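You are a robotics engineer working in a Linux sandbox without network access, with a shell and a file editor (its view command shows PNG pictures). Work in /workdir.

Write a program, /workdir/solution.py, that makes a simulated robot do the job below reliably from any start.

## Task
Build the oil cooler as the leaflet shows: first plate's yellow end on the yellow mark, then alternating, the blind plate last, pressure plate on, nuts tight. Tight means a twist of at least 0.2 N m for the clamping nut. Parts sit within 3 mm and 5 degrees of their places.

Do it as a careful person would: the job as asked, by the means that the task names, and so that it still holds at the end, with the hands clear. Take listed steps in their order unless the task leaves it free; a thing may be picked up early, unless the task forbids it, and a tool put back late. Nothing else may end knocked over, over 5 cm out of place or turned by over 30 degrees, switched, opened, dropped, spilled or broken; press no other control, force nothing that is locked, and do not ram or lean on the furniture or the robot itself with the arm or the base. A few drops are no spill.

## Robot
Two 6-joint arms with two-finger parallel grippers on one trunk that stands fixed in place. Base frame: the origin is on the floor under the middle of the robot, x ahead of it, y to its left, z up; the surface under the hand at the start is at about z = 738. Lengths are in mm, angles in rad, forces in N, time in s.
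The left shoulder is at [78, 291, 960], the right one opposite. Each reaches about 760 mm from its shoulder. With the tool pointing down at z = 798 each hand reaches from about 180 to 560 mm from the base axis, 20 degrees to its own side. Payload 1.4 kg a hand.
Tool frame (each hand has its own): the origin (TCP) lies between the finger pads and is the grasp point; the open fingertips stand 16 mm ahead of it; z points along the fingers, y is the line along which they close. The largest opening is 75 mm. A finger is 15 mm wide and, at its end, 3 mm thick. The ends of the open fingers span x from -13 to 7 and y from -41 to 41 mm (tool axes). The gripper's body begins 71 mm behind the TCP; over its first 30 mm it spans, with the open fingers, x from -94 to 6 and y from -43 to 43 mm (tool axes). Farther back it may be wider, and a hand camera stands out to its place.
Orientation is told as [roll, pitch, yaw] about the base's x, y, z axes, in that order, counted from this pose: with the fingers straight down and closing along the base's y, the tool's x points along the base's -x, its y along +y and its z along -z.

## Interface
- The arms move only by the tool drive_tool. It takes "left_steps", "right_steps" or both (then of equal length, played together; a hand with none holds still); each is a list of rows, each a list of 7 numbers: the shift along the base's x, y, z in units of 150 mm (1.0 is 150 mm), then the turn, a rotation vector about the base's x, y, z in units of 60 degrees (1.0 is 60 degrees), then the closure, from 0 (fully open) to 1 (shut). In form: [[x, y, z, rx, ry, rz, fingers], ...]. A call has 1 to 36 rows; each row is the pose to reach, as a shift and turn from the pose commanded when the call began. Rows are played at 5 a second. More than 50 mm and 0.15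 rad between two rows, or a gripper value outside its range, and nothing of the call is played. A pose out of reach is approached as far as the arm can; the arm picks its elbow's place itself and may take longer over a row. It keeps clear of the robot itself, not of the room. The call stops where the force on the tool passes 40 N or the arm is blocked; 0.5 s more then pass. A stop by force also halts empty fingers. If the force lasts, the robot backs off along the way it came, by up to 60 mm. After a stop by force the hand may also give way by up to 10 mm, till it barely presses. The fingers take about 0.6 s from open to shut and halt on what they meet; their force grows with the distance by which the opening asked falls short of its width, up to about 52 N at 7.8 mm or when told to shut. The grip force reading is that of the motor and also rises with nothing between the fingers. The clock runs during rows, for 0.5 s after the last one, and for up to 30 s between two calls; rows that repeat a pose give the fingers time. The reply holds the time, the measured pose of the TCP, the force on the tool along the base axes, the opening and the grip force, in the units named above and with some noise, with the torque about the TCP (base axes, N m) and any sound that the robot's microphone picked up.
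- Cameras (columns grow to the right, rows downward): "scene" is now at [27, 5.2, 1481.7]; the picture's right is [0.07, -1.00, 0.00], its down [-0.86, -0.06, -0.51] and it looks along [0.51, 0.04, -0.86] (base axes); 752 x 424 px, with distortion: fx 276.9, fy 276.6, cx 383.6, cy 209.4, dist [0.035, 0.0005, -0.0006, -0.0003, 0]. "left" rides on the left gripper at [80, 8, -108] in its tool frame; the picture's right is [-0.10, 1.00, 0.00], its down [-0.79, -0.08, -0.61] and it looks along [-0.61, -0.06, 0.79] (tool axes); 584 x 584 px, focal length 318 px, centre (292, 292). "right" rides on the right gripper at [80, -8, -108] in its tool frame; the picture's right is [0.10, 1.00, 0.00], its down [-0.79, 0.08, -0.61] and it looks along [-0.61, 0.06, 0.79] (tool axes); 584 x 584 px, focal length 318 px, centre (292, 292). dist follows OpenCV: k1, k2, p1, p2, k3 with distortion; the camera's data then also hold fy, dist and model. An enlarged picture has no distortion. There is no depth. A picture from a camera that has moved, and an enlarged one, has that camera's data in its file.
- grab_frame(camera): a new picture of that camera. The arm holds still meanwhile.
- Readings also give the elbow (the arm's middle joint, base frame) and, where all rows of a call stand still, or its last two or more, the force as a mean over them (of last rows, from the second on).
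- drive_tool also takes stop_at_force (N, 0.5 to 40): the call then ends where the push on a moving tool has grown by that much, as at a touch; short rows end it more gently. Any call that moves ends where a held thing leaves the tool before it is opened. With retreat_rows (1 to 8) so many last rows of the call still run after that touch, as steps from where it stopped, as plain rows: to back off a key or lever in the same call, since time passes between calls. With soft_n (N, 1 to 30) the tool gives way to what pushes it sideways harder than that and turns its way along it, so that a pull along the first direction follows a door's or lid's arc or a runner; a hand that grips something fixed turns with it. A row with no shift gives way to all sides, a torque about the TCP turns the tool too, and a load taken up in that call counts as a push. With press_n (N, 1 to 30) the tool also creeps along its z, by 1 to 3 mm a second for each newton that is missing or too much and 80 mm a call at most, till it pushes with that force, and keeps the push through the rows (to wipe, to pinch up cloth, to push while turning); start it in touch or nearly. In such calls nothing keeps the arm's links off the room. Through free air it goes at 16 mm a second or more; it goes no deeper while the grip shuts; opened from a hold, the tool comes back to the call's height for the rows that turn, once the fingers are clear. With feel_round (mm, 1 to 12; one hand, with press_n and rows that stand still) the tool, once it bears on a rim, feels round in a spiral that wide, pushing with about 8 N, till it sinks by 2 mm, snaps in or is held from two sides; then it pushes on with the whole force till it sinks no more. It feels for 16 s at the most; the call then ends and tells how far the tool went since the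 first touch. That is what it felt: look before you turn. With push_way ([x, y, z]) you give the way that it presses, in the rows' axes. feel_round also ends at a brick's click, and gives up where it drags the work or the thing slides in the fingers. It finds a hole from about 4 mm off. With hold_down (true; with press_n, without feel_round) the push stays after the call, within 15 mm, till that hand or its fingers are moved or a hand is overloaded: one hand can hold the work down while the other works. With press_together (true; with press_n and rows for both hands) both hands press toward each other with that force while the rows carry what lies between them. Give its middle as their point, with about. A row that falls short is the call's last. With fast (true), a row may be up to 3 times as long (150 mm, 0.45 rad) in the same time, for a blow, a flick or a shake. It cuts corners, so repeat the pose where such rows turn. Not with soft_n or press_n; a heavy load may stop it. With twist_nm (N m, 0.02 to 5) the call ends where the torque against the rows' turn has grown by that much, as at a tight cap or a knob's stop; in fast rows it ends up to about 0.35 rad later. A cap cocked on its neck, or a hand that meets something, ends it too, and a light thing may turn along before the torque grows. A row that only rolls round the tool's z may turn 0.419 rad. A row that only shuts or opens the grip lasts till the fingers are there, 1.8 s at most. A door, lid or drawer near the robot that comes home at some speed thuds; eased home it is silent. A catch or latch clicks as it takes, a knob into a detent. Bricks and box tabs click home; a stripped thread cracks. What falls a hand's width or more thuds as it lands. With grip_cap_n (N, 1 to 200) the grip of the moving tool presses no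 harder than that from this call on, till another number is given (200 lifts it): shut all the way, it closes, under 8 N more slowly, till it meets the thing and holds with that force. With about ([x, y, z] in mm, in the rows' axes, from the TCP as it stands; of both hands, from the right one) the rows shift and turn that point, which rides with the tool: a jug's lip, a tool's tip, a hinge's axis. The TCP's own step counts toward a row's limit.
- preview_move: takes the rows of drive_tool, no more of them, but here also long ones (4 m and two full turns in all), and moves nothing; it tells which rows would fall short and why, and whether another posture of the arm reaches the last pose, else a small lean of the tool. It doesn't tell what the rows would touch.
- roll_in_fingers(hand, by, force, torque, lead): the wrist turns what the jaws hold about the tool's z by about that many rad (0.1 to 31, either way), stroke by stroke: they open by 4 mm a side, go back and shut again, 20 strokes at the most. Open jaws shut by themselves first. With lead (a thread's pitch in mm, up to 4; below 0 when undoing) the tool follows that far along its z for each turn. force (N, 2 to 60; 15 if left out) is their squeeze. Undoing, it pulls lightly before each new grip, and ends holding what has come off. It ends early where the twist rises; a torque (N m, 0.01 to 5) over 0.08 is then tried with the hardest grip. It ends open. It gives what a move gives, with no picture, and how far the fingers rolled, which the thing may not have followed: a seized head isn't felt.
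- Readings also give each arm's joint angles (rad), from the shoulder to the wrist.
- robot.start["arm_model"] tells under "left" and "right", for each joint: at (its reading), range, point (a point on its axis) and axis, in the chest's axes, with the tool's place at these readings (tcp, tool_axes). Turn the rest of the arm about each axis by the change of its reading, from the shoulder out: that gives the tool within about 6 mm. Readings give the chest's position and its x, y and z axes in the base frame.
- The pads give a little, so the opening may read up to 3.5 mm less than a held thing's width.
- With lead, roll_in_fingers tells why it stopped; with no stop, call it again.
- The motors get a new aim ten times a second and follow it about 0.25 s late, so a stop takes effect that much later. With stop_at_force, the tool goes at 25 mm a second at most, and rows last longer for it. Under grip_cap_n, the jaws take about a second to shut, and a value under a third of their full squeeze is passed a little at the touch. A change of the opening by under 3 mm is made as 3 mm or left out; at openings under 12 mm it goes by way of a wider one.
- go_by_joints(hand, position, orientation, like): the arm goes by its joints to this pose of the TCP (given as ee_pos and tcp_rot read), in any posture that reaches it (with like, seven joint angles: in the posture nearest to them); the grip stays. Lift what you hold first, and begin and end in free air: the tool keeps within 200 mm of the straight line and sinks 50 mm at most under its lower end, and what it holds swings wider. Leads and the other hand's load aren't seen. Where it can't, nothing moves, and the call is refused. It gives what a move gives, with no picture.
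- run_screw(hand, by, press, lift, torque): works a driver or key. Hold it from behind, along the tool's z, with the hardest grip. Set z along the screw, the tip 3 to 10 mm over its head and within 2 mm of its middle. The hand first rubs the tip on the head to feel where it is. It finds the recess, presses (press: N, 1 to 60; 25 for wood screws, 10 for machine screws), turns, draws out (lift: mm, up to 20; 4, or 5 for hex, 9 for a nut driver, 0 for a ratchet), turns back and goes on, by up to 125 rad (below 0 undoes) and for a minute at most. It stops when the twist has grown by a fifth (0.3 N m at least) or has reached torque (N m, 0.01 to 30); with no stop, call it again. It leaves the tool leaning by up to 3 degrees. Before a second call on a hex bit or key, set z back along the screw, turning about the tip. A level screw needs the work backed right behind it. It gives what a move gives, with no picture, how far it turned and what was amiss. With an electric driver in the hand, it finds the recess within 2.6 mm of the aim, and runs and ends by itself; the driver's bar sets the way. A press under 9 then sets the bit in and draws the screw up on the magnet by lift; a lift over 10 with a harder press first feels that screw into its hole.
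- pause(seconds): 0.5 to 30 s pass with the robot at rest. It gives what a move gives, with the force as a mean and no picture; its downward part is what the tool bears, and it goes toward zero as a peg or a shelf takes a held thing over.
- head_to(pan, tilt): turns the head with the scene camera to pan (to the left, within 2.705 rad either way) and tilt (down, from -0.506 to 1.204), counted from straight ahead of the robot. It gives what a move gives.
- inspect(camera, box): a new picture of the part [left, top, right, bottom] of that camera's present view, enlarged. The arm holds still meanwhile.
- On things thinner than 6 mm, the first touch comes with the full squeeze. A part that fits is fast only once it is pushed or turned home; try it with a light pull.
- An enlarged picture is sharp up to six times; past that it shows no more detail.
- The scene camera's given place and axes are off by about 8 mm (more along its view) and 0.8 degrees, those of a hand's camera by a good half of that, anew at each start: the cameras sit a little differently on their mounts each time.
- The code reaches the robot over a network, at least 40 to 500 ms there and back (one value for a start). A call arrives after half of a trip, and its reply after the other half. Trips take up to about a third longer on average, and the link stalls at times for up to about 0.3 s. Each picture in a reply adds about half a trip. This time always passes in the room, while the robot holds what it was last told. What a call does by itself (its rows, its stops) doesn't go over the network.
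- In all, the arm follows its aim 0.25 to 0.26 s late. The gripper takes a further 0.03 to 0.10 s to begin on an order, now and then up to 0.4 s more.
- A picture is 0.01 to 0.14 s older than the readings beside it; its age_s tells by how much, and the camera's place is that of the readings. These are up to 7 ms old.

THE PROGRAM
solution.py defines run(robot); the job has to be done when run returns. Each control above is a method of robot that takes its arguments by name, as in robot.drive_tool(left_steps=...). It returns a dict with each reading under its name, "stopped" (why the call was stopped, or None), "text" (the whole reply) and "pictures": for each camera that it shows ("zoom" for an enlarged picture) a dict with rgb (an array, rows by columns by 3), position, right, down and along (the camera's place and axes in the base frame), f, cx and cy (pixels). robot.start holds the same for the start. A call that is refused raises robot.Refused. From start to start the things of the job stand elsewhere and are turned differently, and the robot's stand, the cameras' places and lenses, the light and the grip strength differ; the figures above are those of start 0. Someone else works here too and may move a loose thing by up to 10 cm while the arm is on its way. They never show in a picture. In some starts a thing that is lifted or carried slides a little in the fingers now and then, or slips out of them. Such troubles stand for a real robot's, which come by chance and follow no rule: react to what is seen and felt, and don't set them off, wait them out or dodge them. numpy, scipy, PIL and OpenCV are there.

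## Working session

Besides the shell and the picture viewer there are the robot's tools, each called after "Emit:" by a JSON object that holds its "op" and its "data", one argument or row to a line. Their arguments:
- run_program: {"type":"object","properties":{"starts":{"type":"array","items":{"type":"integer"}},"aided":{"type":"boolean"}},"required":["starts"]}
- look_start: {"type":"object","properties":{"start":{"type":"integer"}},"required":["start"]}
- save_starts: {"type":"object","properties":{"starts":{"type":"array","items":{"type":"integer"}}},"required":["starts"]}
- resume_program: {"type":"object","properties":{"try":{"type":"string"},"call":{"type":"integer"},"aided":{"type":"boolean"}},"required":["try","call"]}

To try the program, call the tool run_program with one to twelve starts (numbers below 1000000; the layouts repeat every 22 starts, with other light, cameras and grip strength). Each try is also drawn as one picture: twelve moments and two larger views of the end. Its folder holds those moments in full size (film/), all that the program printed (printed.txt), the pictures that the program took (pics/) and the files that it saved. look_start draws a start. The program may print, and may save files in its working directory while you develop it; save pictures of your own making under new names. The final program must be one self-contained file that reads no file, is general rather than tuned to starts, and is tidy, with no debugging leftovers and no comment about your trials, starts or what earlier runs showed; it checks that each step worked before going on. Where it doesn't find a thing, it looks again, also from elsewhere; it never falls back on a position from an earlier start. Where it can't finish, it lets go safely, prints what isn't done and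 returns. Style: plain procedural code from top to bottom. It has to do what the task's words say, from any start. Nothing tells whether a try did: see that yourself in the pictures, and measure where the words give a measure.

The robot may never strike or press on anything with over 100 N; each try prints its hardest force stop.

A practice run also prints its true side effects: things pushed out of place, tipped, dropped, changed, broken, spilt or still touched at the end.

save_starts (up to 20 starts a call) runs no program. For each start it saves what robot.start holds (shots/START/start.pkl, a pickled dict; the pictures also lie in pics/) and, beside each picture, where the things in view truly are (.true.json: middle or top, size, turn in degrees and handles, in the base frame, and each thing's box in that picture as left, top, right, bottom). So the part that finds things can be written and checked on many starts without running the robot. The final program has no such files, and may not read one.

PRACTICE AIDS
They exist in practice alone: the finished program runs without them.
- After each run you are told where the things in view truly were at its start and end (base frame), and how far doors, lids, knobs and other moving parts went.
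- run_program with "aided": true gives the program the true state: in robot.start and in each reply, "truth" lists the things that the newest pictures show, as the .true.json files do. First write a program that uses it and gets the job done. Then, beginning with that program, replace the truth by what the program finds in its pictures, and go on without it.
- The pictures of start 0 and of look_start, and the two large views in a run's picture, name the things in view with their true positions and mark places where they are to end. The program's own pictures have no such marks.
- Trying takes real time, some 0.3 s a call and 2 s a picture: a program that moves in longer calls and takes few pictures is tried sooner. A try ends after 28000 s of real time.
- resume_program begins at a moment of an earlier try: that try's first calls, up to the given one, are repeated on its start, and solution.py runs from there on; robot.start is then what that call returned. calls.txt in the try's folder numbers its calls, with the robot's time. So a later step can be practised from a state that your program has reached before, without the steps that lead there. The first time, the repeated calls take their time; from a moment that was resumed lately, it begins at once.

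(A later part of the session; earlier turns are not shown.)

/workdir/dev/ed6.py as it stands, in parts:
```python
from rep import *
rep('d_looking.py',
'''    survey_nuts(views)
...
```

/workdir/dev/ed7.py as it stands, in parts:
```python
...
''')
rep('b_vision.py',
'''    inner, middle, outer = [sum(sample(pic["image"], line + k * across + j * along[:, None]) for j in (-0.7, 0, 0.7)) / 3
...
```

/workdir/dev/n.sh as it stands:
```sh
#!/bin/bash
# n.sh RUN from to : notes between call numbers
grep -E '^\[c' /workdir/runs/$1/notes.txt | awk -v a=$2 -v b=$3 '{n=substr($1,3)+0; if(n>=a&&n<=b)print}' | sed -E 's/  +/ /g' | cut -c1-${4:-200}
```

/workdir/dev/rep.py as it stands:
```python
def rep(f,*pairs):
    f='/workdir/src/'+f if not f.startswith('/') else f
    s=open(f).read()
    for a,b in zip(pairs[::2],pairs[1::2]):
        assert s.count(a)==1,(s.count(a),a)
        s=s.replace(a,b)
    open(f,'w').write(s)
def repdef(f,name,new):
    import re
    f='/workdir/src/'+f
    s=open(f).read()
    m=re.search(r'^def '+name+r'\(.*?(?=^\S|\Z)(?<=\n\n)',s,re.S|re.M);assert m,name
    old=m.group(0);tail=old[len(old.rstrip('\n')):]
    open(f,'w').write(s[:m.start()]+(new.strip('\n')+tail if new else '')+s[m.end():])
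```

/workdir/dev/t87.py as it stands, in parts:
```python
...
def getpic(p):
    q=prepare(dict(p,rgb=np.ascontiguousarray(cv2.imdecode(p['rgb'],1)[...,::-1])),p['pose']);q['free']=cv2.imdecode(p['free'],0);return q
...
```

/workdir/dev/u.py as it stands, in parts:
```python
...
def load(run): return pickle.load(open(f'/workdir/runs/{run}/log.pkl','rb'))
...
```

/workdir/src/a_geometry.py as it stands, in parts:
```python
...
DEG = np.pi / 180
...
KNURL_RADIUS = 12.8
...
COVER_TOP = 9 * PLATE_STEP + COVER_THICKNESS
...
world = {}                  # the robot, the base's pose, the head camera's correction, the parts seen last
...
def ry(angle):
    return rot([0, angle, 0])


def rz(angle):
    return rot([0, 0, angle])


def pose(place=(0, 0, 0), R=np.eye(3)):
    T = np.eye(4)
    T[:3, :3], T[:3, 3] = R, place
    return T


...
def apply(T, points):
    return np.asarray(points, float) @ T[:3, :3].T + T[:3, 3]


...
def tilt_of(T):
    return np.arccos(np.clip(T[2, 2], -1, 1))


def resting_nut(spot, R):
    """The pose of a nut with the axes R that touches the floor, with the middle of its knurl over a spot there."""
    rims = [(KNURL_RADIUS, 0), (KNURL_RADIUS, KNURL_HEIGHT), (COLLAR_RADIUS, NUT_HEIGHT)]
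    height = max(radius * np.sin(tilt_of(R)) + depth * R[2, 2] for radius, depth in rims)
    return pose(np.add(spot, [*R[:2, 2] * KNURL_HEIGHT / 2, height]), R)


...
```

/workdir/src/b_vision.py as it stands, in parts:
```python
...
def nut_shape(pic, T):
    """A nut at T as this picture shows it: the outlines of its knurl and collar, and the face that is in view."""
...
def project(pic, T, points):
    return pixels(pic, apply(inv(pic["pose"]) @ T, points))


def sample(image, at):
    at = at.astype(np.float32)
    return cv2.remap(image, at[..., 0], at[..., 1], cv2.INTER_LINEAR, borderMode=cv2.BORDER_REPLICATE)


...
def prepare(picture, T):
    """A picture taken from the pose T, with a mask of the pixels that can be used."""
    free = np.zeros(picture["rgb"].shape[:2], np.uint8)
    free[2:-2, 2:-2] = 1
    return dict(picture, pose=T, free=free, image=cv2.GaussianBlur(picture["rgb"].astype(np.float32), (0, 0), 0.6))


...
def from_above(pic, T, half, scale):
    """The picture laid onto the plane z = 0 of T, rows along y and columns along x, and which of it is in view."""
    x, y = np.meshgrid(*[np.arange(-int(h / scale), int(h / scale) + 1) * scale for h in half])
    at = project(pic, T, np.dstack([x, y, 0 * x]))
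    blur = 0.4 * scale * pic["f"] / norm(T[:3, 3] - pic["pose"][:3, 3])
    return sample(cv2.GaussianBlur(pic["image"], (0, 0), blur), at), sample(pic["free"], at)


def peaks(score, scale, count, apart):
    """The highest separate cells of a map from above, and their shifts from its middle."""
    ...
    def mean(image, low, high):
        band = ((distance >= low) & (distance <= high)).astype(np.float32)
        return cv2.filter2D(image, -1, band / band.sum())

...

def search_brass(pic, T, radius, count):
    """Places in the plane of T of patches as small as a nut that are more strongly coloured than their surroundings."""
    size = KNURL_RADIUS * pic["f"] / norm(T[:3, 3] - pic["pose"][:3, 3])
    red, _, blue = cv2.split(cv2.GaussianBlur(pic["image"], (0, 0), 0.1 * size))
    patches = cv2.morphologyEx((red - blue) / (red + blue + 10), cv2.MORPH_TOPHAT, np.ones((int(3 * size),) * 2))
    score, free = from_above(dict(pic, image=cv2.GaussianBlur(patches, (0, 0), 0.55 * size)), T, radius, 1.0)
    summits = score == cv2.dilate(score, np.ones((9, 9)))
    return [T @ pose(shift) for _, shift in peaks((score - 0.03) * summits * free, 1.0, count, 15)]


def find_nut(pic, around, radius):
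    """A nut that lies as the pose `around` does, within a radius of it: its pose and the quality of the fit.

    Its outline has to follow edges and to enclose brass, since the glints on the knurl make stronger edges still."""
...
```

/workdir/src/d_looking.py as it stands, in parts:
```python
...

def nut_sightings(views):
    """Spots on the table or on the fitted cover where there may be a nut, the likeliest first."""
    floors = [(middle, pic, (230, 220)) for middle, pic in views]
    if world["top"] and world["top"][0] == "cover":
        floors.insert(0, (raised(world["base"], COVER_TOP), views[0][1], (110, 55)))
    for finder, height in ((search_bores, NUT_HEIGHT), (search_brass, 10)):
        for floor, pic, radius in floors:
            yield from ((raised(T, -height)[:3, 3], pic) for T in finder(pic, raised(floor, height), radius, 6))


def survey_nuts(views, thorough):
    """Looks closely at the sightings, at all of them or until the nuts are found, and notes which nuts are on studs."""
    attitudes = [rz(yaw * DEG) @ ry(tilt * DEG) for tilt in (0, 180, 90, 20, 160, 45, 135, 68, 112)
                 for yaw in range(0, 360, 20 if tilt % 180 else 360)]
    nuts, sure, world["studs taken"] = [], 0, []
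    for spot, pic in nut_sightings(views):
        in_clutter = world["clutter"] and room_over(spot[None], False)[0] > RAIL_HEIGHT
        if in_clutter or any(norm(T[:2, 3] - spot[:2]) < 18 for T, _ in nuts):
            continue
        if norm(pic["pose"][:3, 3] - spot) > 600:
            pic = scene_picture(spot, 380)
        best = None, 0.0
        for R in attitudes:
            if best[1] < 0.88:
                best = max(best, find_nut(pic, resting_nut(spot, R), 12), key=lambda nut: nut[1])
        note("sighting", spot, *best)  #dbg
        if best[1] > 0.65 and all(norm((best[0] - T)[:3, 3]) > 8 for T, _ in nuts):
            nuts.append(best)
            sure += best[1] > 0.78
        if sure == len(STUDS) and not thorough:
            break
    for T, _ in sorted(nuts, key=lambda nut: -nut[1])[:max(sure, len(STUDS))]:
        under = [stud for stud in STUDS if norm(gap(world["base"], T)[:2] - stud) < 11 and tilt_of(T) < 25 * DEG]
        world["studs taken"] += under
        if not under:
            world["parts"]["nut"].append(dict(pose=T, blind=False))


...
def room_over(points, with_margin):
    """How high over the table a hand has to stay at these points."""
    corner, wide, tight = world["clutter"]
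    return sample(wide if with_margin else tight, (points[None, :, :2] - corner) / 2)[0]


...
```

View /workdir/dev/a.png

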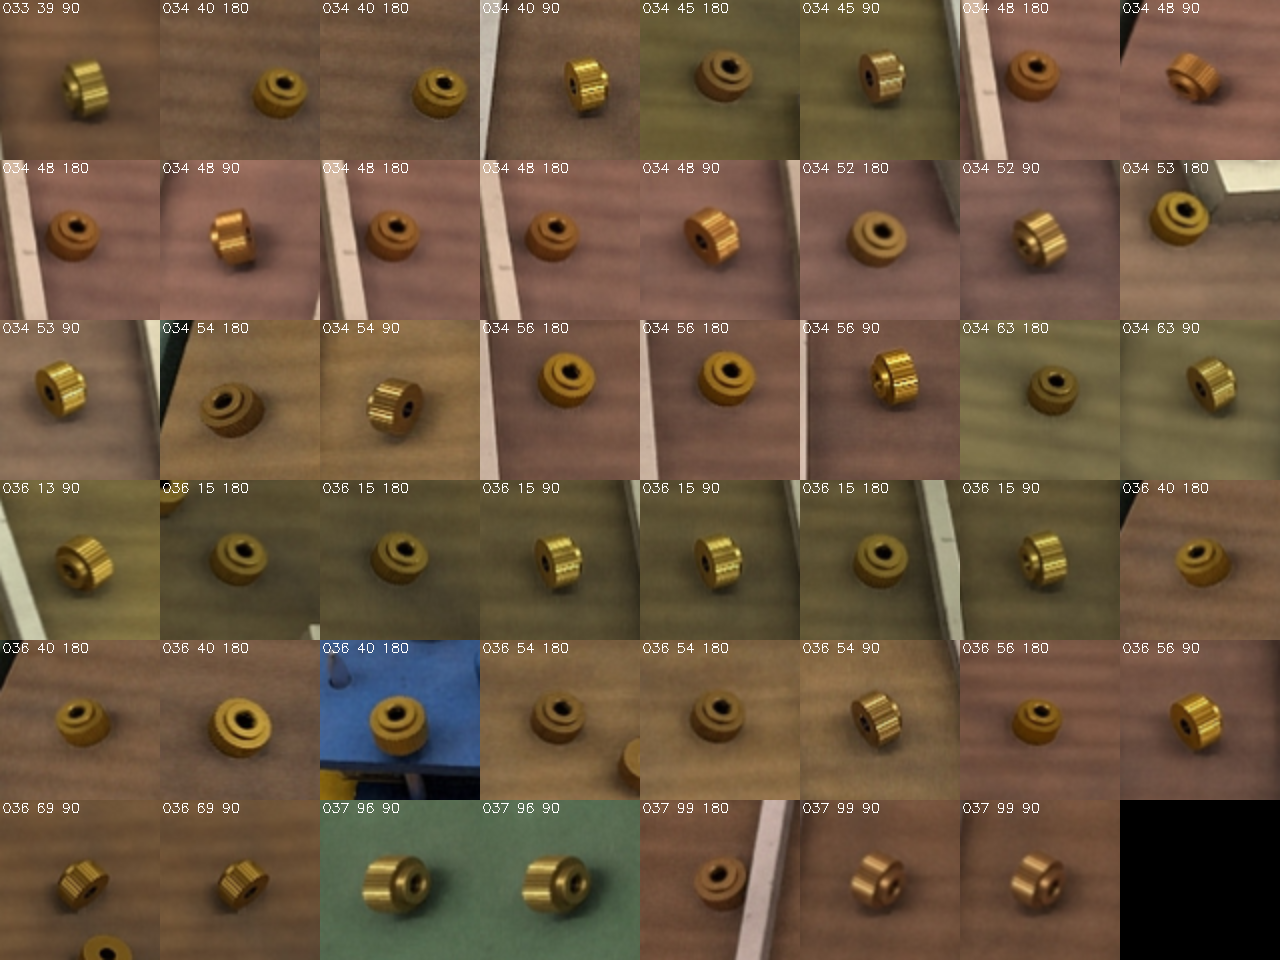

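View /workdir/dev/b.png

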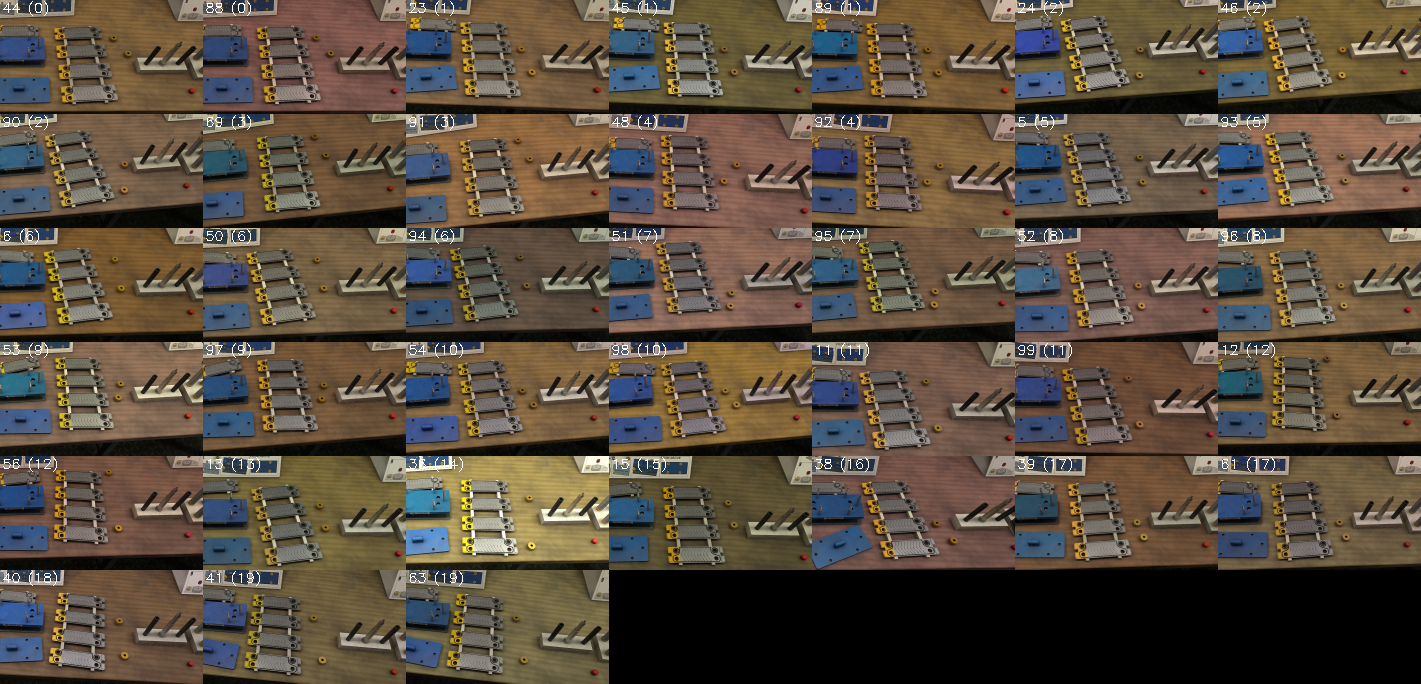

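```bash
cd /workdir/dev && cat > t88.py <<'EOF'
__name__='x'
exec(open('t87.py').read())
def brass2(pic,T,radius,count,pct=65,drop=0.0):
    size = KNURL_RADIUS * pic["f"] / norm(T[:3, 3] - pic["pose"][:3, 3])
    red, _, blue = cv2.split(cv2.GaussianBlur(pic["image"], (0, 0), 0.1 * size))
    colour=(red - blue) / (red + blue + 10)
    top,free=from_above(dict(pic,image=colour),T,radius,4.0)
    if pct: colour=np.maximum(colour,np.percentile(top[free>0],pct)-drop)
    patches = cv2.morphologyEx(np.float32(colour), cv2.MORPH_TOPHAT, np.ones((int(3 * size),) * 2))
    score, free = from_above(dict(pic, image=cv2.GaussianBlur(patches, (0, 0), 0.55 * size)), T, radius, 1.0)
    summits = score == cv2.dilate(score, np.ones((9, 9)))
    return [(T @ pose(shift),score[c]) for c, shift in peaks((score - 0.02) * summits * free, 1.0, count, 15)]
for s in S:
    for c,t in s['nuts'].items():
        if t>20:
            k=int(np.argmin([abs(c[1]-s['base'][1,3]-d) for d in (0,340,-340)]));pic=getpic(s['pics'][k])
            T=pose([500,s['base'][1,3]+(0,340,-340)[k],s['table']+10]);out=[]
            for pct,drop in ((0,0),(65,0),(65,.03)):
                r=brass2(pic,T,(230,220),40,pct,drop)
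                cl=s['clutter']
                r=[(A,v) for A,v in r if sample(np.float32(cl[-1]),(A[None,None,:2,3]-cl[0])/2)[0,0]<=14]
                j=[i for i,(A,v) in enumerate(r) if norm(A[:2,3]-c[:2])<(28 if s['run']<'035' else 14)]
                out.append('%2d %.3f/%2d'%(j[0],r[j[0]][1],len(r)) if j else '   none    ')
            print(s['run'],s['i'],t,k,c,' | '.join(out))
EOF
python t88.py; ./n.sh 037_start96 470 720 220 | grep "SURVEY\|PLAN\|SOUND"
```

```text
033_start39 204 90 2 (398.0, -102.0, 746.0)  1 0.126/35 |  0 0.097/15 |  0 0.124/31
034_start40 288 180 2 (573.0, -321.0, 755.0)  0 0.287/40 |  0 0.268/17 |  0 0.287/40
034_start40 346 180 2 (576.0, -329.0, 755.0)  0 0.286/39 |  0 0.263/17 |  0 0.286/40
034_start40 363 90 2 (491.0, -143.0, 760.0)  0 0.213/39 |  0 0.203/20 |  0 0.213/40
034_start45 297 180 2 (494.0, -394.0, 752.0)  1 0.150/40 |  0 0.134/26 |  0 0.150/40
034_start45 308 90 2 (499.0, -238.0, 757.0)  2 0.106/39 |  0 0.089/24 |  0 0.106/40
034_start48 177 180 2 (542.0, -302.0, 744.0)  3 0.266/18 |  1 0.263/ 5 |  1 0.266/11
034_start48 199 90 1 (606.0, 394.0, 749.0)  2 0.247/24 |  1 0.246/13 |  1 0.247/15
034_start48 199 180 2 (542.0, -302.0, 744.0)  3 0.267/17 |  1 0.263/ 4 |  1 0.267/10
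034_start48 257 90 1 (424.0, 277.0, 749.0)  2 0.221/22 |  2 0.214/14 |  2 0.221/16
034_start48 257 180 2 (542.0, -302.0, 744.0)  2 0.266/15 |  0 0.262/ 3 |  0 0.266/ 7
034_start48 302 180 2 (552.0, -306.0, 744.0)  2 0.264/16 |  0 0.263/ 4 |  0 0.264/10
034_start48 313 90 2 (409.0, -220.0, 749.0)  2 0.263/18 |  0 0.248/ 4 |  0 0.263/11
034_start52 275 180 2 (443.0, -333.0, 740.0)  0 0.219/18 |  0 0.216/ 3 |  0 0.219/14
034_start52 288 90 2 (404.0, -181.0, 745.0)  0 0.207/18 |  0 0.187/ 3 |  0 0.207/15
034_start53 301 180 2 (476.0, -377.0, 749.0)  1 0.304/30 |  1 0.297/ 6 |  1 0.304/16
034_start53 333 90 2 (450.0, -192.0, 754.0)  0 0.256/30 |  0 0.246/ 4 |  0 0.256/18
034_start54 202 180 1 (459.0, 519.0, 743.0)  3 0.199/35 |  4 0.166/23 |  2 0.194/38
034_start54 255 90 1 (411.0, 349.0, 748.0)  5 0.167/35 |  4 0.145/24 |  4 0.166/38
034_start56 279 180 2 (458.0, -280.0, 746.0)  1 0.333/37 |  1 0.321/11 |  1 0.333/29
034_start56 300 180 2 (454.0, -280.0, 746.0)  0 0.332/36 |  0 0.321/ 7 |  0 0.332/23
034_start56 311 90 2 (441.0, -170.0, 751.0)  0 0.289/36 |  0 0.270/ 7 |  0 0.289/27
034_start63 252 180 2 (589.0, -259.0, 753.0)  2 0.235/31 |  0 0.233/12 |  0 0.235/22
034_start63 264 90 2 (476.0, -113.0, 758.0)  2 0.196/32 |  0 0.191/13 |  0 0.196/23
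036_start13 273 90 2 (433.0, -271.0, 749.0)  0 0.225/37 |  0 0.189/21 |  0 0.217/36
036_start15 225 180 2 (506.0, -396.0, 738.0)  0 0.248/35 |  1 0.210/13 |  0 0.238/31
036_start15 246 180 2 (520.0, -403.0, 738.0)  0 0.236/34 |  0 0.206/13 |  0 0.229/25
036_start15 258 90 2 (469.0, -212.0, 743.0)  0 0.187/35 |  0 0.172/13 |  0 0.187/33
036_start15 276 90 2 (469.0, -212.0, 743.0)  0 0.191/33 |  0 0.175/14 |  0 0.191/27
036_start15 348 180 2 (484.0, -229.0, 738.0)  0 0.213/35 |  0 0.203/15 |  0 0.213/28
036_start15 365 90 2 (468.0, -201.0, 743.0)  0 0.185/35 |  0 0.170/13 |  0 0.185/28
036_start40 250 180 1 (649.0, 462.0, 755.0)  1 0.301/40 |  1 0.300/26 |  1 0.301/40
036_start40 270 180 1 (649.0, 462.0, 755.0)  1 0.297/40 |  1 0.296/26 |  1 0.297/40
036_start40 270 180 2 (355.0, -287.0, 755.0)  1 0.260/40 |  1 0.233/20 |  1 0.259/40
036_start40 326 180 0 (507.0, 152.0, 858.0) 33 0.046/40 |    none     |    none    
036_start54 235 180 2 (496.0, -254.0, 743.0)  2 0.154/40 |  0 0.141/35 |  0 0.154/40
036_start54 256 180 2 (495.0, -255.0, 743.0)  2 0.150/40 |  0 0.140/33 |  0 0.150/40
036_start54 268 90 2 (435.0, -136.0, 748.0)  2 0.126/40 |  0 0.097/31 |  0 0.123/40
036_start56 262 180 2 (707.0, -356.0, 746.0)  0 0.329/33 |  0 0.329/11 |  0 0.329/24
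036_start56 286 90 2 (444.0, -180.0, 751.0)  0 0.312/35 |  0 0.295/10 |  0 0.312/27
036_start69 238 90 2 (602.0, -287.0, 752.0)  2 0.204/40 |  1 0.182/15 |  1 0.204/36
036_start69 262 90 2 (602.0, -287.0, 752.0)  1 0.205/40 |  0 0.184/15 |  0 0.205/30
037_start96 143 90 1 (335.0, 551.0, 745.0)  0 0.375/32 |  3 0.125/15 |  3 0.154/30
037_start96 184 90 1 (335.0, 551.0, 745.0)  0 0.374/34 |  3 0.127/16 |  3 0.156/32
037_start99 178 180 1 (436.0, 283.0, 754.0)  8 0.129/35 |  5 0.121/22 |  4 0.131/40
037_start99 260 90 1 (403.0, 207.0, 759.0)  8 0.119/36 |  3 0.110/18 |  4 0.119/37
037_start99 285 90 1 (403.0, 207.0, 759.0)  8 0.119/36 |  3 0.109/21 |  4 0.119/40
[c472 p142 881s] SOUND (heard: thud)
[c492 p159 941s] SURVEY ((plate, ()), (cover, ()), (nut, (([ 489.63 -331. 746.58 0.11 -0. 0.01], False), ([ 404.33 -324.69 746.6 -0.04 0.06 -0.01], False), ([744.93 105.14 749.68 2.01 46.16 0.66], False)))) ((-52.00, -37
[c492 p159 942s] PLAN nut [ 52. -37. 60.] [ 489.63 -331. 746.58 0.11 -0. 0.01] right [ -6.9 1.85 1.07 180. 40. 165. ] 
[c572 p171 1118s] PLAN nut [52. 37. 60.] [ 404.33 -324.69 746.6 -0.04 0.06 -0.01] right [ -5.24 -3.02 1.76 180. 34. -150. ] 
[c685 p216 1498s] SURVEY ((plate, ()), (cover, ()), (nut, (([333.44 558.49 744.67 -79.8 86.74 9.75], False), ([744.86 105.13 749.8 2.07 46.3 0.8 ], False)))) ((52.00, 37.00), (52.00, -37.00), (-52.00, -37.00))
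[c685 p216 1521s] PLAN nut [-52. 37. 60.] [333.44 558.49 744.67 -79.8 86.74 9.75] left [ -8.35 -0.47 0.1 180. 59.42 -176.8 ] [382.14 304.87 749.5 -1.01 17.4 56.64]
[c708 p225 1568s] SURVEY ((plate, ()), (cover, ()), (nut, (([384.45 298.56 746.29 -0.13 0.09 0.01], False)))) ((-52.00, -37.00), (52.00, 37.00), (52.00, -37.00))
[c708 p225 1570s] PLAN nut [-52. 37. 60.] [384.45 298.56 746.29 -0.13 0.09 0.01] left [ -2.22 0. 3.14 180. 15. 180. ] 
```

```bash
cd /workdir/dev && cat > ed8.py <<'EOF'
from rep import *
repdef('b_vision.py','search_brass','''
def search_brass(pic, T, radius, count):
    """Places in the plane of T of patches as small as a nut that are more strongly coloured than the floor."""
    size = KNURL_RADIUS * pic["f"] / norm(T[:3, 3] - pic["pose"][:3, 3])
    red, _, blue = cv2.split(cv2.GaussianBlur(pic["image"], (0, 0), 0.1 * size))
    colour = (red - blue) / (red + blue + 10)
    floor, free = from_above(dict(pic, image=colour), T, radius, 1.0)
    level = float(np.percentile(floor[free == free.max()], 65)) - 0.03
    patches = cv2.morphologyEx(np.maximum(colour, level), cv2.MORPH_TOPHAT, np.ones((int(3 * size),) * 2))
    score, _ = from_above(dict(pic, image=cv2.GaussianBlur(patches, (0, 0), 0.55 * size)), T, radius, 1.0)
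    summits = score == cv2.dilate(score, np.ones((9, 9)))
    return [T @ pose(shift) for _, shift in peaks((score - 0.045) * summits * free, 1.0, count, 15)]
''')
rep('d_looking.py','def nut_sightings(views):','def nut_sightings(views, count):','radius, 6))','radius, count))',
'in nut_sightings(views):','in nut_sightings(views, 14 if thorough else 7):')
EOF
python ed8.py; cat > t89.py <<'EOF'
__name__='x'
exec(open('t87.py').read())
cv2.setNumThreads(1)
def brassy(pic,T):
    e=nut_shape(pic,T)['edges'];at=project(pic,T,e[:,:3])[None]
    rim = at[:, cv2.convexHull(np.float32(at[0]), returnPoints=False).ravel()]
    out=[]
    for k in (0.12,0.25):
        inward = k * (rim.mean(1, keepdims=True) - rim)
        a,b=[sample(pic['traits'],p)[...,2] for p in (rim+inward,rim-inward)]
        out+=[np.clip((a-b)/.25,-1,1).mean(),np.mean(a-b>0.03)]
    return out
attitudes = [rz(yaw * DEG) @ ry(tilt * DEG) for tilt in (0, 180, 90, 20, 160, 45, 135, 68, 112) for yaw in range(0, 360, 20 if tilt % 180 else 360)]
R=[]
sel=[s for s in S if s['run']>='036' and (len(s['pics'])>3)]
for s in sel[int(sys.argv[1])::2]:
    b=s['base'];world.update(base=b,table=s['table'],top=('cover',pose([0,0,COVER_TOP])) if s['cover'] else None,clutter=[np.float32(m) for m in s['clutter']])
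    mids=[pose([500,b[1,3]+d,s['table']]) for d in (0,340,-340)]+[pose([b[0,3]+x,b[1,3]+k*y,s['table']]) for k in (1,-1) for x,y in ((100,0),(0,330))]
    views=list(zip(mids,map(getpic,s['pics'])))
    for spot,pic in nut_sightings(views,14):
        if room_over(spot[None],False)[0]>14 or norm(pic['pose'][:3,3]-spot)>600: continue
        best=None,0
        for A in attitudes:
            if best[1]<.88: best=max(best,find_nut(pic,resting_nut(spot,A),12),key=lambda n:n[1])
        if best[1]>.65:
            c=apply(best[0],[0,0,-8]);true=any(norm(c-n)<14 for n in s['nuts'])
            print(true,s['run'],s['i'],c.round(),round(tilt_of(best[0])/DEG),'%.2f'%best[1],np.array(brassy(pic,best[0])),flush=True)
EOF
export OMP_NUM_THREADS=1; (python t89.py 0 > o0.txt & python t89.py 1 > o1.txt; wait); cat o0.txt o1.txt | sort | cut -c1-120
```

```text
False 036_start15 276 [ 562. -114.  741.] 78 0.88 [0.31 0.56 0.55 0.73]
False 036_start15 276 [589. 582. 742.] 120 0.78 [0.59 0.85 0.81 0.98]
False 036_start15 276 [617. 604. 746.] 135 0.65 [0.77 0.98 0.91 0.95]
False 036_start15 276 [806. -12. 744.] 103 0.66 [0.4  0.69 0.64 0.76]
False 036_start15 276 [813.  81. 745.] 71 0.70 [0.33 0.42 0.45 0.56]
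False 036_start15 348 [ 563. -117.  742.] 81 0.90 [0.31 0.55 0.54 0.61]
False 036_start15 348 [587. 581. 742.] 120 0.79 [0.56 0.75 0.75 1.  ]
False 036_start15 348 [619. 602. 746.] 136 0.68 [0.81 0.97 0.9  0.97]
False 036_start15 348 [810.  82. 745.] 71 0.70 [0.31 0.39 0.42 0.57]
False 036_start40 122 [ 657. -102.  759.] 41 0.92 [0.43 0.7  0.57 0.85]
False 036_start40 122 [453. -58. 757.] 145 0.83 [0.57 0.8  0.7  0.8 ]
False 036_start40 122 [454. -67. 761.] 147 0.67 [0.48 0.65 0.38 0.6 ]
False 036_start40 122 [456. -71. 762.] 109 0.73 [0.56 0.71 0.61 0.71]
False 036_start40 122 [482. -73. 762.] 134 0.70 [0.22 0.63 0.21 0.52]
False 036_start40 122 [541. -82. 762.] 140 0.72 [0.4  0.65 0.43 0.69]
False 036_start40 122 [542. -85. 763.] 113 0.82 [0.58 0.68 0.58 0.73]
False 036_start40 122 [542. -86. 760.] 90 0.68 [0.46 0.74 0.37 0.62]
False 036_start40 122 [549. 638. 763.] 119 0.70 [0.38 0.63 0.57 0.7 ]
False 036_start40 122 [561. 405. 759.] 59 0.81 [0.48 0.79 0.34 0.62]
False 036_start40 122 [564. 404. 759.] 152 0.79 [0.61 0.86 0.62 0.75]
False 036_start40 122 [571. -87. 761.] 130 0.78 [0.36 0.67 0.28 0.52]
False 036_start40 122 [613. 243. 761.] 133 0.72 [0.91 1.   1.   1.  ]
False 036_start40 122 [630. -99. 759.] 89 0.69 [0.59 0.84 0.58 0.74]
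False 036_start40 122 [630. -99. 759.] 90 0.67 [0.59 0.86 0.58 0.77]
False 036_start40 122 [644. 203. 760.] 114 0.72 [0.44 0.82 0.63 0.91]
False 036_start40 122 [644. 419. 758.] 40 0.87 [0.65 0.9  0.87 0.97]
False 036_start40 122 [649. 204. 760.] 89 0.70 [0.47 0.7  0.53 0.7 ]
False 036_start40 122 [652. 187. 760.] 47 0.76 [0.58 0.8  0.82 0.93]
False 036_start40 122 [656. 634. 761.] 128 0.75 [0.35 0.65 0.57 0.78]
False 036_start40 122 [665. -78. 762.] 136 0.81 [0.49 0.85 0.77 0.97]
False 036_start40 122 [863. 147. 757.] 66 0.70 [0.26 0.43 0.45 0.59]
False 036_start50 194 [496. 185. 753.] 90 0.93 [0.72 1.   1.   1.  ]
False 036_start50 194 [516. -95. 754.] 161 0.76 [0.58 0.86 0.82 0.98]
False 036_start50 194 [520. 373. 755.] 106 0.74 [0.42 0.73 0.45 0.76]
False 036_start50 194 [532. 190. 752.] 45 0.86 [0.17 0.46 0.4  0.67]
False 036_start50 194 [539. -22. 754.] 64 0.68 [0.62 0.88 0.62 0.8 ]
False 036_start50 194 [573.  12. 756.] 112 0.68 [0.44 0.78 0.5  0.76]
False 036_start50 194 [589.  11. 755.] 113 0.75 [0.45 0.73 0.57 0.8 ]
False 036_start50 194 [599. 586. 756.] 118 0.73 [0.42 0.71 0.66 0.83]
False 036_start50 194 [605. 195. 751.] 90 0.76 [0.33 0.72 0.47 0.78]
False 036_start50 194 [740. 100. 753.] 46 0.90 [0.45 0.72 0.51 0.72]
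False 036_start50 194 [818.  71. 756.] 137 0.69 [0.24 0.45 0.4  0.47]
False 036_start69 262 [542. 698. 756.] 117 0.69 [0.62 0.86 0.75 0.84]
False 036_start69 262 [615. 167. 752.] 99 0.78 [0.44 0.54 0.53 0.59]
False 036_start69 262 [721. 115. 752.] 54 0.80 [0.52 0.74 0.55 0.74]
False 036_start69 262 [782. 146. 751.] 35 0.68 [0.54 0.63 0.62 0.72]
False 036_start69 262 [824. 246. 749.] 33 0.76 [0.47 0.61 0.66 0.8 ]
False 037_start96 184 [429. 614. 745.] 61 0.67 [0.41 0.62 0.66 0.97]
False 037_start96 184 [537. 628. 743.] 120 0.74 [0.59 0.76 0.75 0.89]
False 037_start96 184 [589. 105. 744.] 43 0.72 [0.68 0.91 0.81 0.91]
False 037_start96 184 [736.  91. 744.] 50 0.87 [0.46 0.72 0.51 0.72]
False 037_start96 184 [831. 208. 746.] 119 0.73 [0.47 0.71 0.68 0.78]
False 037_start99 285 [469. 127. 758.] 30 0.84 [0.42 0.53 0.51 0.6 ]
False 037_start99 285 [497. 523. 760.] 61 0.67 [0.59 0.97 0.78 1.  ]
False 037_start99 285 [586. 150. 758.] 52 0.68 [0.49 0.77 0.54 0.81]
False 037_start99 285 [586. 150. 758.] 52 0.68 [0.49 0.77 0.54 0.81]
False 037_start99 285 [815.  71. 758.] 63 0.68 [0.36 0.41 0.5  0.63]
False 037_start99 285 [815.  71. 759.] 64 0.68 [0.38 0.43 0.5  0.59]
True 036_start15 276 [ 464. -212.  744.] 83 0.80 [0.6  0.85 0.81 0.95]
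True 036_start15 348 [ 477. -232.  738.] 0 0.93 [0.86 1.   1.   1.  ]
True 036_start15 348 [ 477. -232.  738.] 0 0.93 [0.86 1.   1.   1.  ]
True 036_start40 122 [ 383. -294.  755.] 0 0.91 [0.93 1.   1.   1.  ]
True 036_start40 122 [ 383. -294.  755.] 0 0.91 [0.93 1.   1.   1.  ]
True 036_start40 122 [ 532. -304.  754.] 0 0.99 [1. 1. 1. 1.]
True 036_start40 122 [ 532. -304.  754.] 0 0.99 [1. 1. 1. 1.]
True 036_start40 122 [382. 487. 756.] 0 0.92 [0.28 0.62 0.4  0.69]
True 036_start40 122 [382. 487. 756.] 0 0.92 [0.3  0.64 0.41 0.71]
True 036_start40 122 [515. 469. 754.] 0 0.93 [1. 1. 1. 1.]
True 036_start40 122 [515. 469. 754.] 0 0.93 [1. 1. 1. 1.]
True 036_start50 194 [ 489. -354.  748.] 0 0.97 [1. 1. 1. 1.]
True 036_start50 194 [ 489. -354.  748.] 0 0.97 [1. 1. 1. 1.]
True 036_start50 194 [ 628. -358.  748.] 0 0.93 [1. 1. 1. 1.]
True 036_start50 194 [ 628. -358.  748.] 0 0.93 [1. 1. 1. 1.]
True 036_start50 194 [406. 438. 749.] 0 0.93 [0.99 1.   1.   1.  ]
True 036_start50 194 [406. 438. 749.] 0 0.93 [1. 1. 1. 1.]
True 036_start50 194 [522. 437. 748.] 0 0.92 [1. 1. 1. 1.]
True 036_start50 194 [522. 437. 748.] 0 0.92 [1. 1. 1. 1.]
True 036_start69 262 [ 597. -289.  754.] 91 0.89 [0.95 1.   1.   1.  ]
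True 037_start96 184 [334. 554. 744.] 88 0.85 [0.92 1.   0.95 1.  ]
True 037_start99 285 [401. 209. 758.] 90 0.78 [0.64 0.95 0.68 1.  ]
```

```bash
cd /workdir/dev && python nutset.py nuts2.pkl 036 037 && cat > t90.py <<'EOF'
__name__='x'
exec(open('t89.py').read().split('R=[]')[0])
N=[s for s in pickle.load(open('nuts2.pkl','rb'))+[s for s in pickle.load(open('nuts1.pkl','rb')) if s['truth'] and s['truth']['tilt']>20] if s['q']>.6]
for s in N[int(sys.argv[1])::2]:
    pic=prepare(dict(s['P'],rgb=np.ascontiguousarray(cv2.imdecode(s['P']['rgb'],1)[...,::-1])),s['pose'])
    best=None,0
    for A in attitudes:
        if best[1]<.88: best=max(best,find_nut(pic,resting_nut(s['spot'],A),12),key=lambda n:n[1])
    b=brassy(pic,best[0])
    print(s['truth'] is not None,'%.2f'%(best[1]*b[1]),s['run'],s['p'],best[0][:3,3].round(),s['truth'] and s['truth']['tilt'],round(tilt_of(best[0])/DEG),'%.2f'%best[1],np.array(b),flush=True)
EOF
export OMP_NUM_THREADS=1; (python t90.py 0 > o0.txt & python t90.py 1 > o1.txt; wait); cat o0.txt o1.txt | grep -c True; cat o0.txt o1.txt | grep True | sort | head -22; cat o0.txt o1.txt | grep False | sort | tail -16
```

```text
Counter({None: 313, 0: 152, 180: 9, 90: 5})
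165
True 0.57 036_start15 252 [525. 113. 747.] 0 32 0.57 [0.96 1.   0.99 1.  ]
True 0.74 037_start99 184 [436. 282. 745.] 180 180 0.78 [0.8  0.95 0.91 1.  ]
True 0.80 029_start12 218 [ 445. -190.  744.] 180 180 0.80 [0.51 1.   0.5  1.  ]
True 0.80 029_start7 177 [ 458. -251.  750.] 90 89 0.82 [0.82 0.97 0.76 1.  ]
True 0.83 029_start12 202 [ 450. -187.  758.] 90 89 0.83 [0.5  1.   0.43 0.93]
True 0.83 036_start54 243 [ 499. -254.  735.] 180 180 0.83 [0.99 1.   0.99 1.  ]
True 0.84 029_start7 306 [ 421. -280.  735.] 180 180 0.84 [1. 1. 1. 1.]
True 0.85 029_start7 228 [416. 258. 749.] 90 89 0.85 [0.89 1.   0.85 1.  ]
True 0.85 037_start91 37 [ 645. -260.  756.] 0 0 0.85 [1. 1. 1. 1.]
True 0.86 036_start54 239 [551. 189. 848.] 0 0 0.90 [0.9  0.96 0.94 1.  ]
True 0.86 036_start54 31 [485. 494. 752.] 0 1 0.86 [1.   1.   0.98 1.  ]
True 0.86 037_start93 30 [423. 397. 765.] 0 1 0.86 [1. 1. 1. 1.]
True 0.86 037_start98 31 [486. 494. 752.] 0 0 0.86 [0.91 1.   0.9  1.  ]
True 0.86 037_start99 31 [584. 369. 761.] 0 0 0.86 [0.86 1.   0.86 1.  ]
True 0.87 037_start93 31 [532. 409. 766.] 0 1 0.87 [1. 1. 1. 1.]
True 0.88 036_start13 300 [ 435. -278.  749.] 90 89 0.88 [1. 1. 1. 1.]
True 0.88 036_start13 31 [554. 447. 754.] 0 0 0.88 [1. 1. 1. 1.]
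True 0.88 036_start15 361 [ 484. -230.  730.] 180 180 0.88 [1. 1. 1. 1.]
True 0.88 036_start51 37 [ 463. -394.  750.] 0 0 0.88 [1. 1. 1. 1.]
True 0.88 036_start54 306 [ 427. -132.  750.] 0 0 0.88 [1. 1. 1. 1.]
True 0.88 036_start54 37 [ 530. -260.  754.] 0 0 0.88 [1. 1. 1. 1.]
True 0.88 036_start56 270 [ 705. -353.  753.] 180 0 0.88 [1. 1. 1. 1.]
False 0.04 037_start99 516 [ 547. -123.  758.] None 101 0.41 [-0.04  0.1  -0.11  0.12]
False 0.23 037_start96 157 [469. 152. 744.] None 116 0.64 [0.26 0.36 0.23 0.36]
False 0.25 037_start96 216 [ 270. -125.  743.] None 108 0.62 [0.05 0.4  0.02 0.33]
False 0.27 037_start96 150 [440. 135. 844.] None 57 0.62 [0.29 0.42 0.21 0.42]
False 0.27 037_start96 215 [ 271. -143.  743.] None 106 0.59 [0.07 0.45 0.06 0.36]
False 0.35 037_start99 203 [ 268. -206.  759.] None 110 0.63 [0.1  0.56 0.07 0.46]
False 0.41 036_start13 65 [497.   2. 747.] None 112 0.59 [0.41 0.69 0.29 0.67]
False 0.45 036_start56 26 [ 650. -113.  756.] None 47 0.64 [0.43 0.7  0.44 0.7 ]
False 0.51 036_start15 324 [727. 171. 749.] None 43 0.73 [0.52 0.7  0.52 0.68]
False 0.58 037_start96 159 [745. 105. 750.] None 46 0.81 [0.46 0.71 0.46 0.71]
False 0.63 036_start69 251 [732. 142. 757.] None 46 0.84 [0.57 0.76 0.57 0.76]
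False 0.64 036_start15 275 [733.   2. 749.] None 50 0.83 [0.64 0.78 0.59 0.78]
```

```bash
cd /workdir/dev && cat > t91.py <<'EOF'
__name__='x'
exec(open('t89.py').read().split('R=[]')[0])
N=[s for s in pickle.load(open('nuts2.pkl','rb'))+pickle.load(open('nuts1.pkl','rb')) if s['q']>.6 and s['truth'] and s['truth']['tilt'] in (0,180)]
for s in N[int(sys.argv[1])::2]:
    pic=prepare(dict(s['P'],rgb=np.ascontiguousarray(cv2.imdecode(s['P']['rgb'],1)[...,::-1])),s['pose'])
    q=[find_nut(pic,resting_nut(s['spot'],A),12)[1] for A in attitudes[:2]]
    if s['truth']['tilt']: q=q[::-1]
    print('%.2f'%(q[0]-q[1]),s['run'],s['p'],s['spot'].round(),s['truth']['tilt'],np.array(q),flush=True)
EOF
export OMP_NUM_THREADS=1; (python t91.py 0 > o0.txt & python t91.py 1 > o1.txt; wait); cat o0.txt o1.txt | wc -l; cat o0.txt o1.txt | sort -n | head -24
```

```text
275
0.06 036_start56 270 [ 707. -355.  738.] 180 [0.94 0.88]
0.07 036_start15 252 [525. 114. 731.] 0 [0.22 0.15]
0.07 036_start40 331 [509. 154. 843.] 180 [0.9  0.84]
0.08 036_start40 254 [647. 461. 747.] 180 [0.94 0.85]
0.08 036_start40 277 [ 351. -285.  747.] 180 [0.89 0.81]
0.08 036_start54 243 [ 499. -254.  735.] 180 [0.83 0.74]
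0.09 036_start15 361 [ 483. -229.  731.] 180 [0.88 0.79]
0.10 036_start15 233 [ 506. -395.  731.] 180 [0.89 0.8 ]
0.11 029_start7 306 [ 419. -280.  735.] 180 [0.84 0.74]
0.12 029_start12 218 [ 446. -191.  744.] 180 [0.8  0.68]
0.14 037_start99 184 [434. 281. 746.] 180 [0.78 0.63]
0.15 036_start15 255 [ 521. -403.  731.] 180 [0.92 0.77]
0.33 033_start44 37 [ 583. -320.  741.] 0 [0.83 0.5 ]
0.35 037_start91 37 [ 647. -261.  739.] 0 [0.85 0.5 ]
0.36 029_start5 234 [569. -39. 849.] 0 [0.93 0.56]
0.36 029_start7 209 [575. -53. 831.] 0 [0.91 0.55]
0.36 033_start36 31 [675. 454. 749.] 0 [0.88 0.52]
0.36 033_start39 207 [535. 205. 831.] 0 [0.89 0.53]
0.36 037_start89 31 [611. 383. 744.] 0 [0.88 0.52]
0.36 037_start89 37 [ 525. -369.  744.] 0 [0.9  0.54]
0.36 037_start94 166 [567.  98. 837.] 0 [0.93 0.57]
0.36 037_start99 31 [583. 368. 746.] 0 [0.86 0.5 ]
0.37 029_start12 25 [559. 453. 744.] 0 [0.83 0.46]
0.37 032_start12 206 [580.   7. 830.] 0 [0.92 0.54]
```

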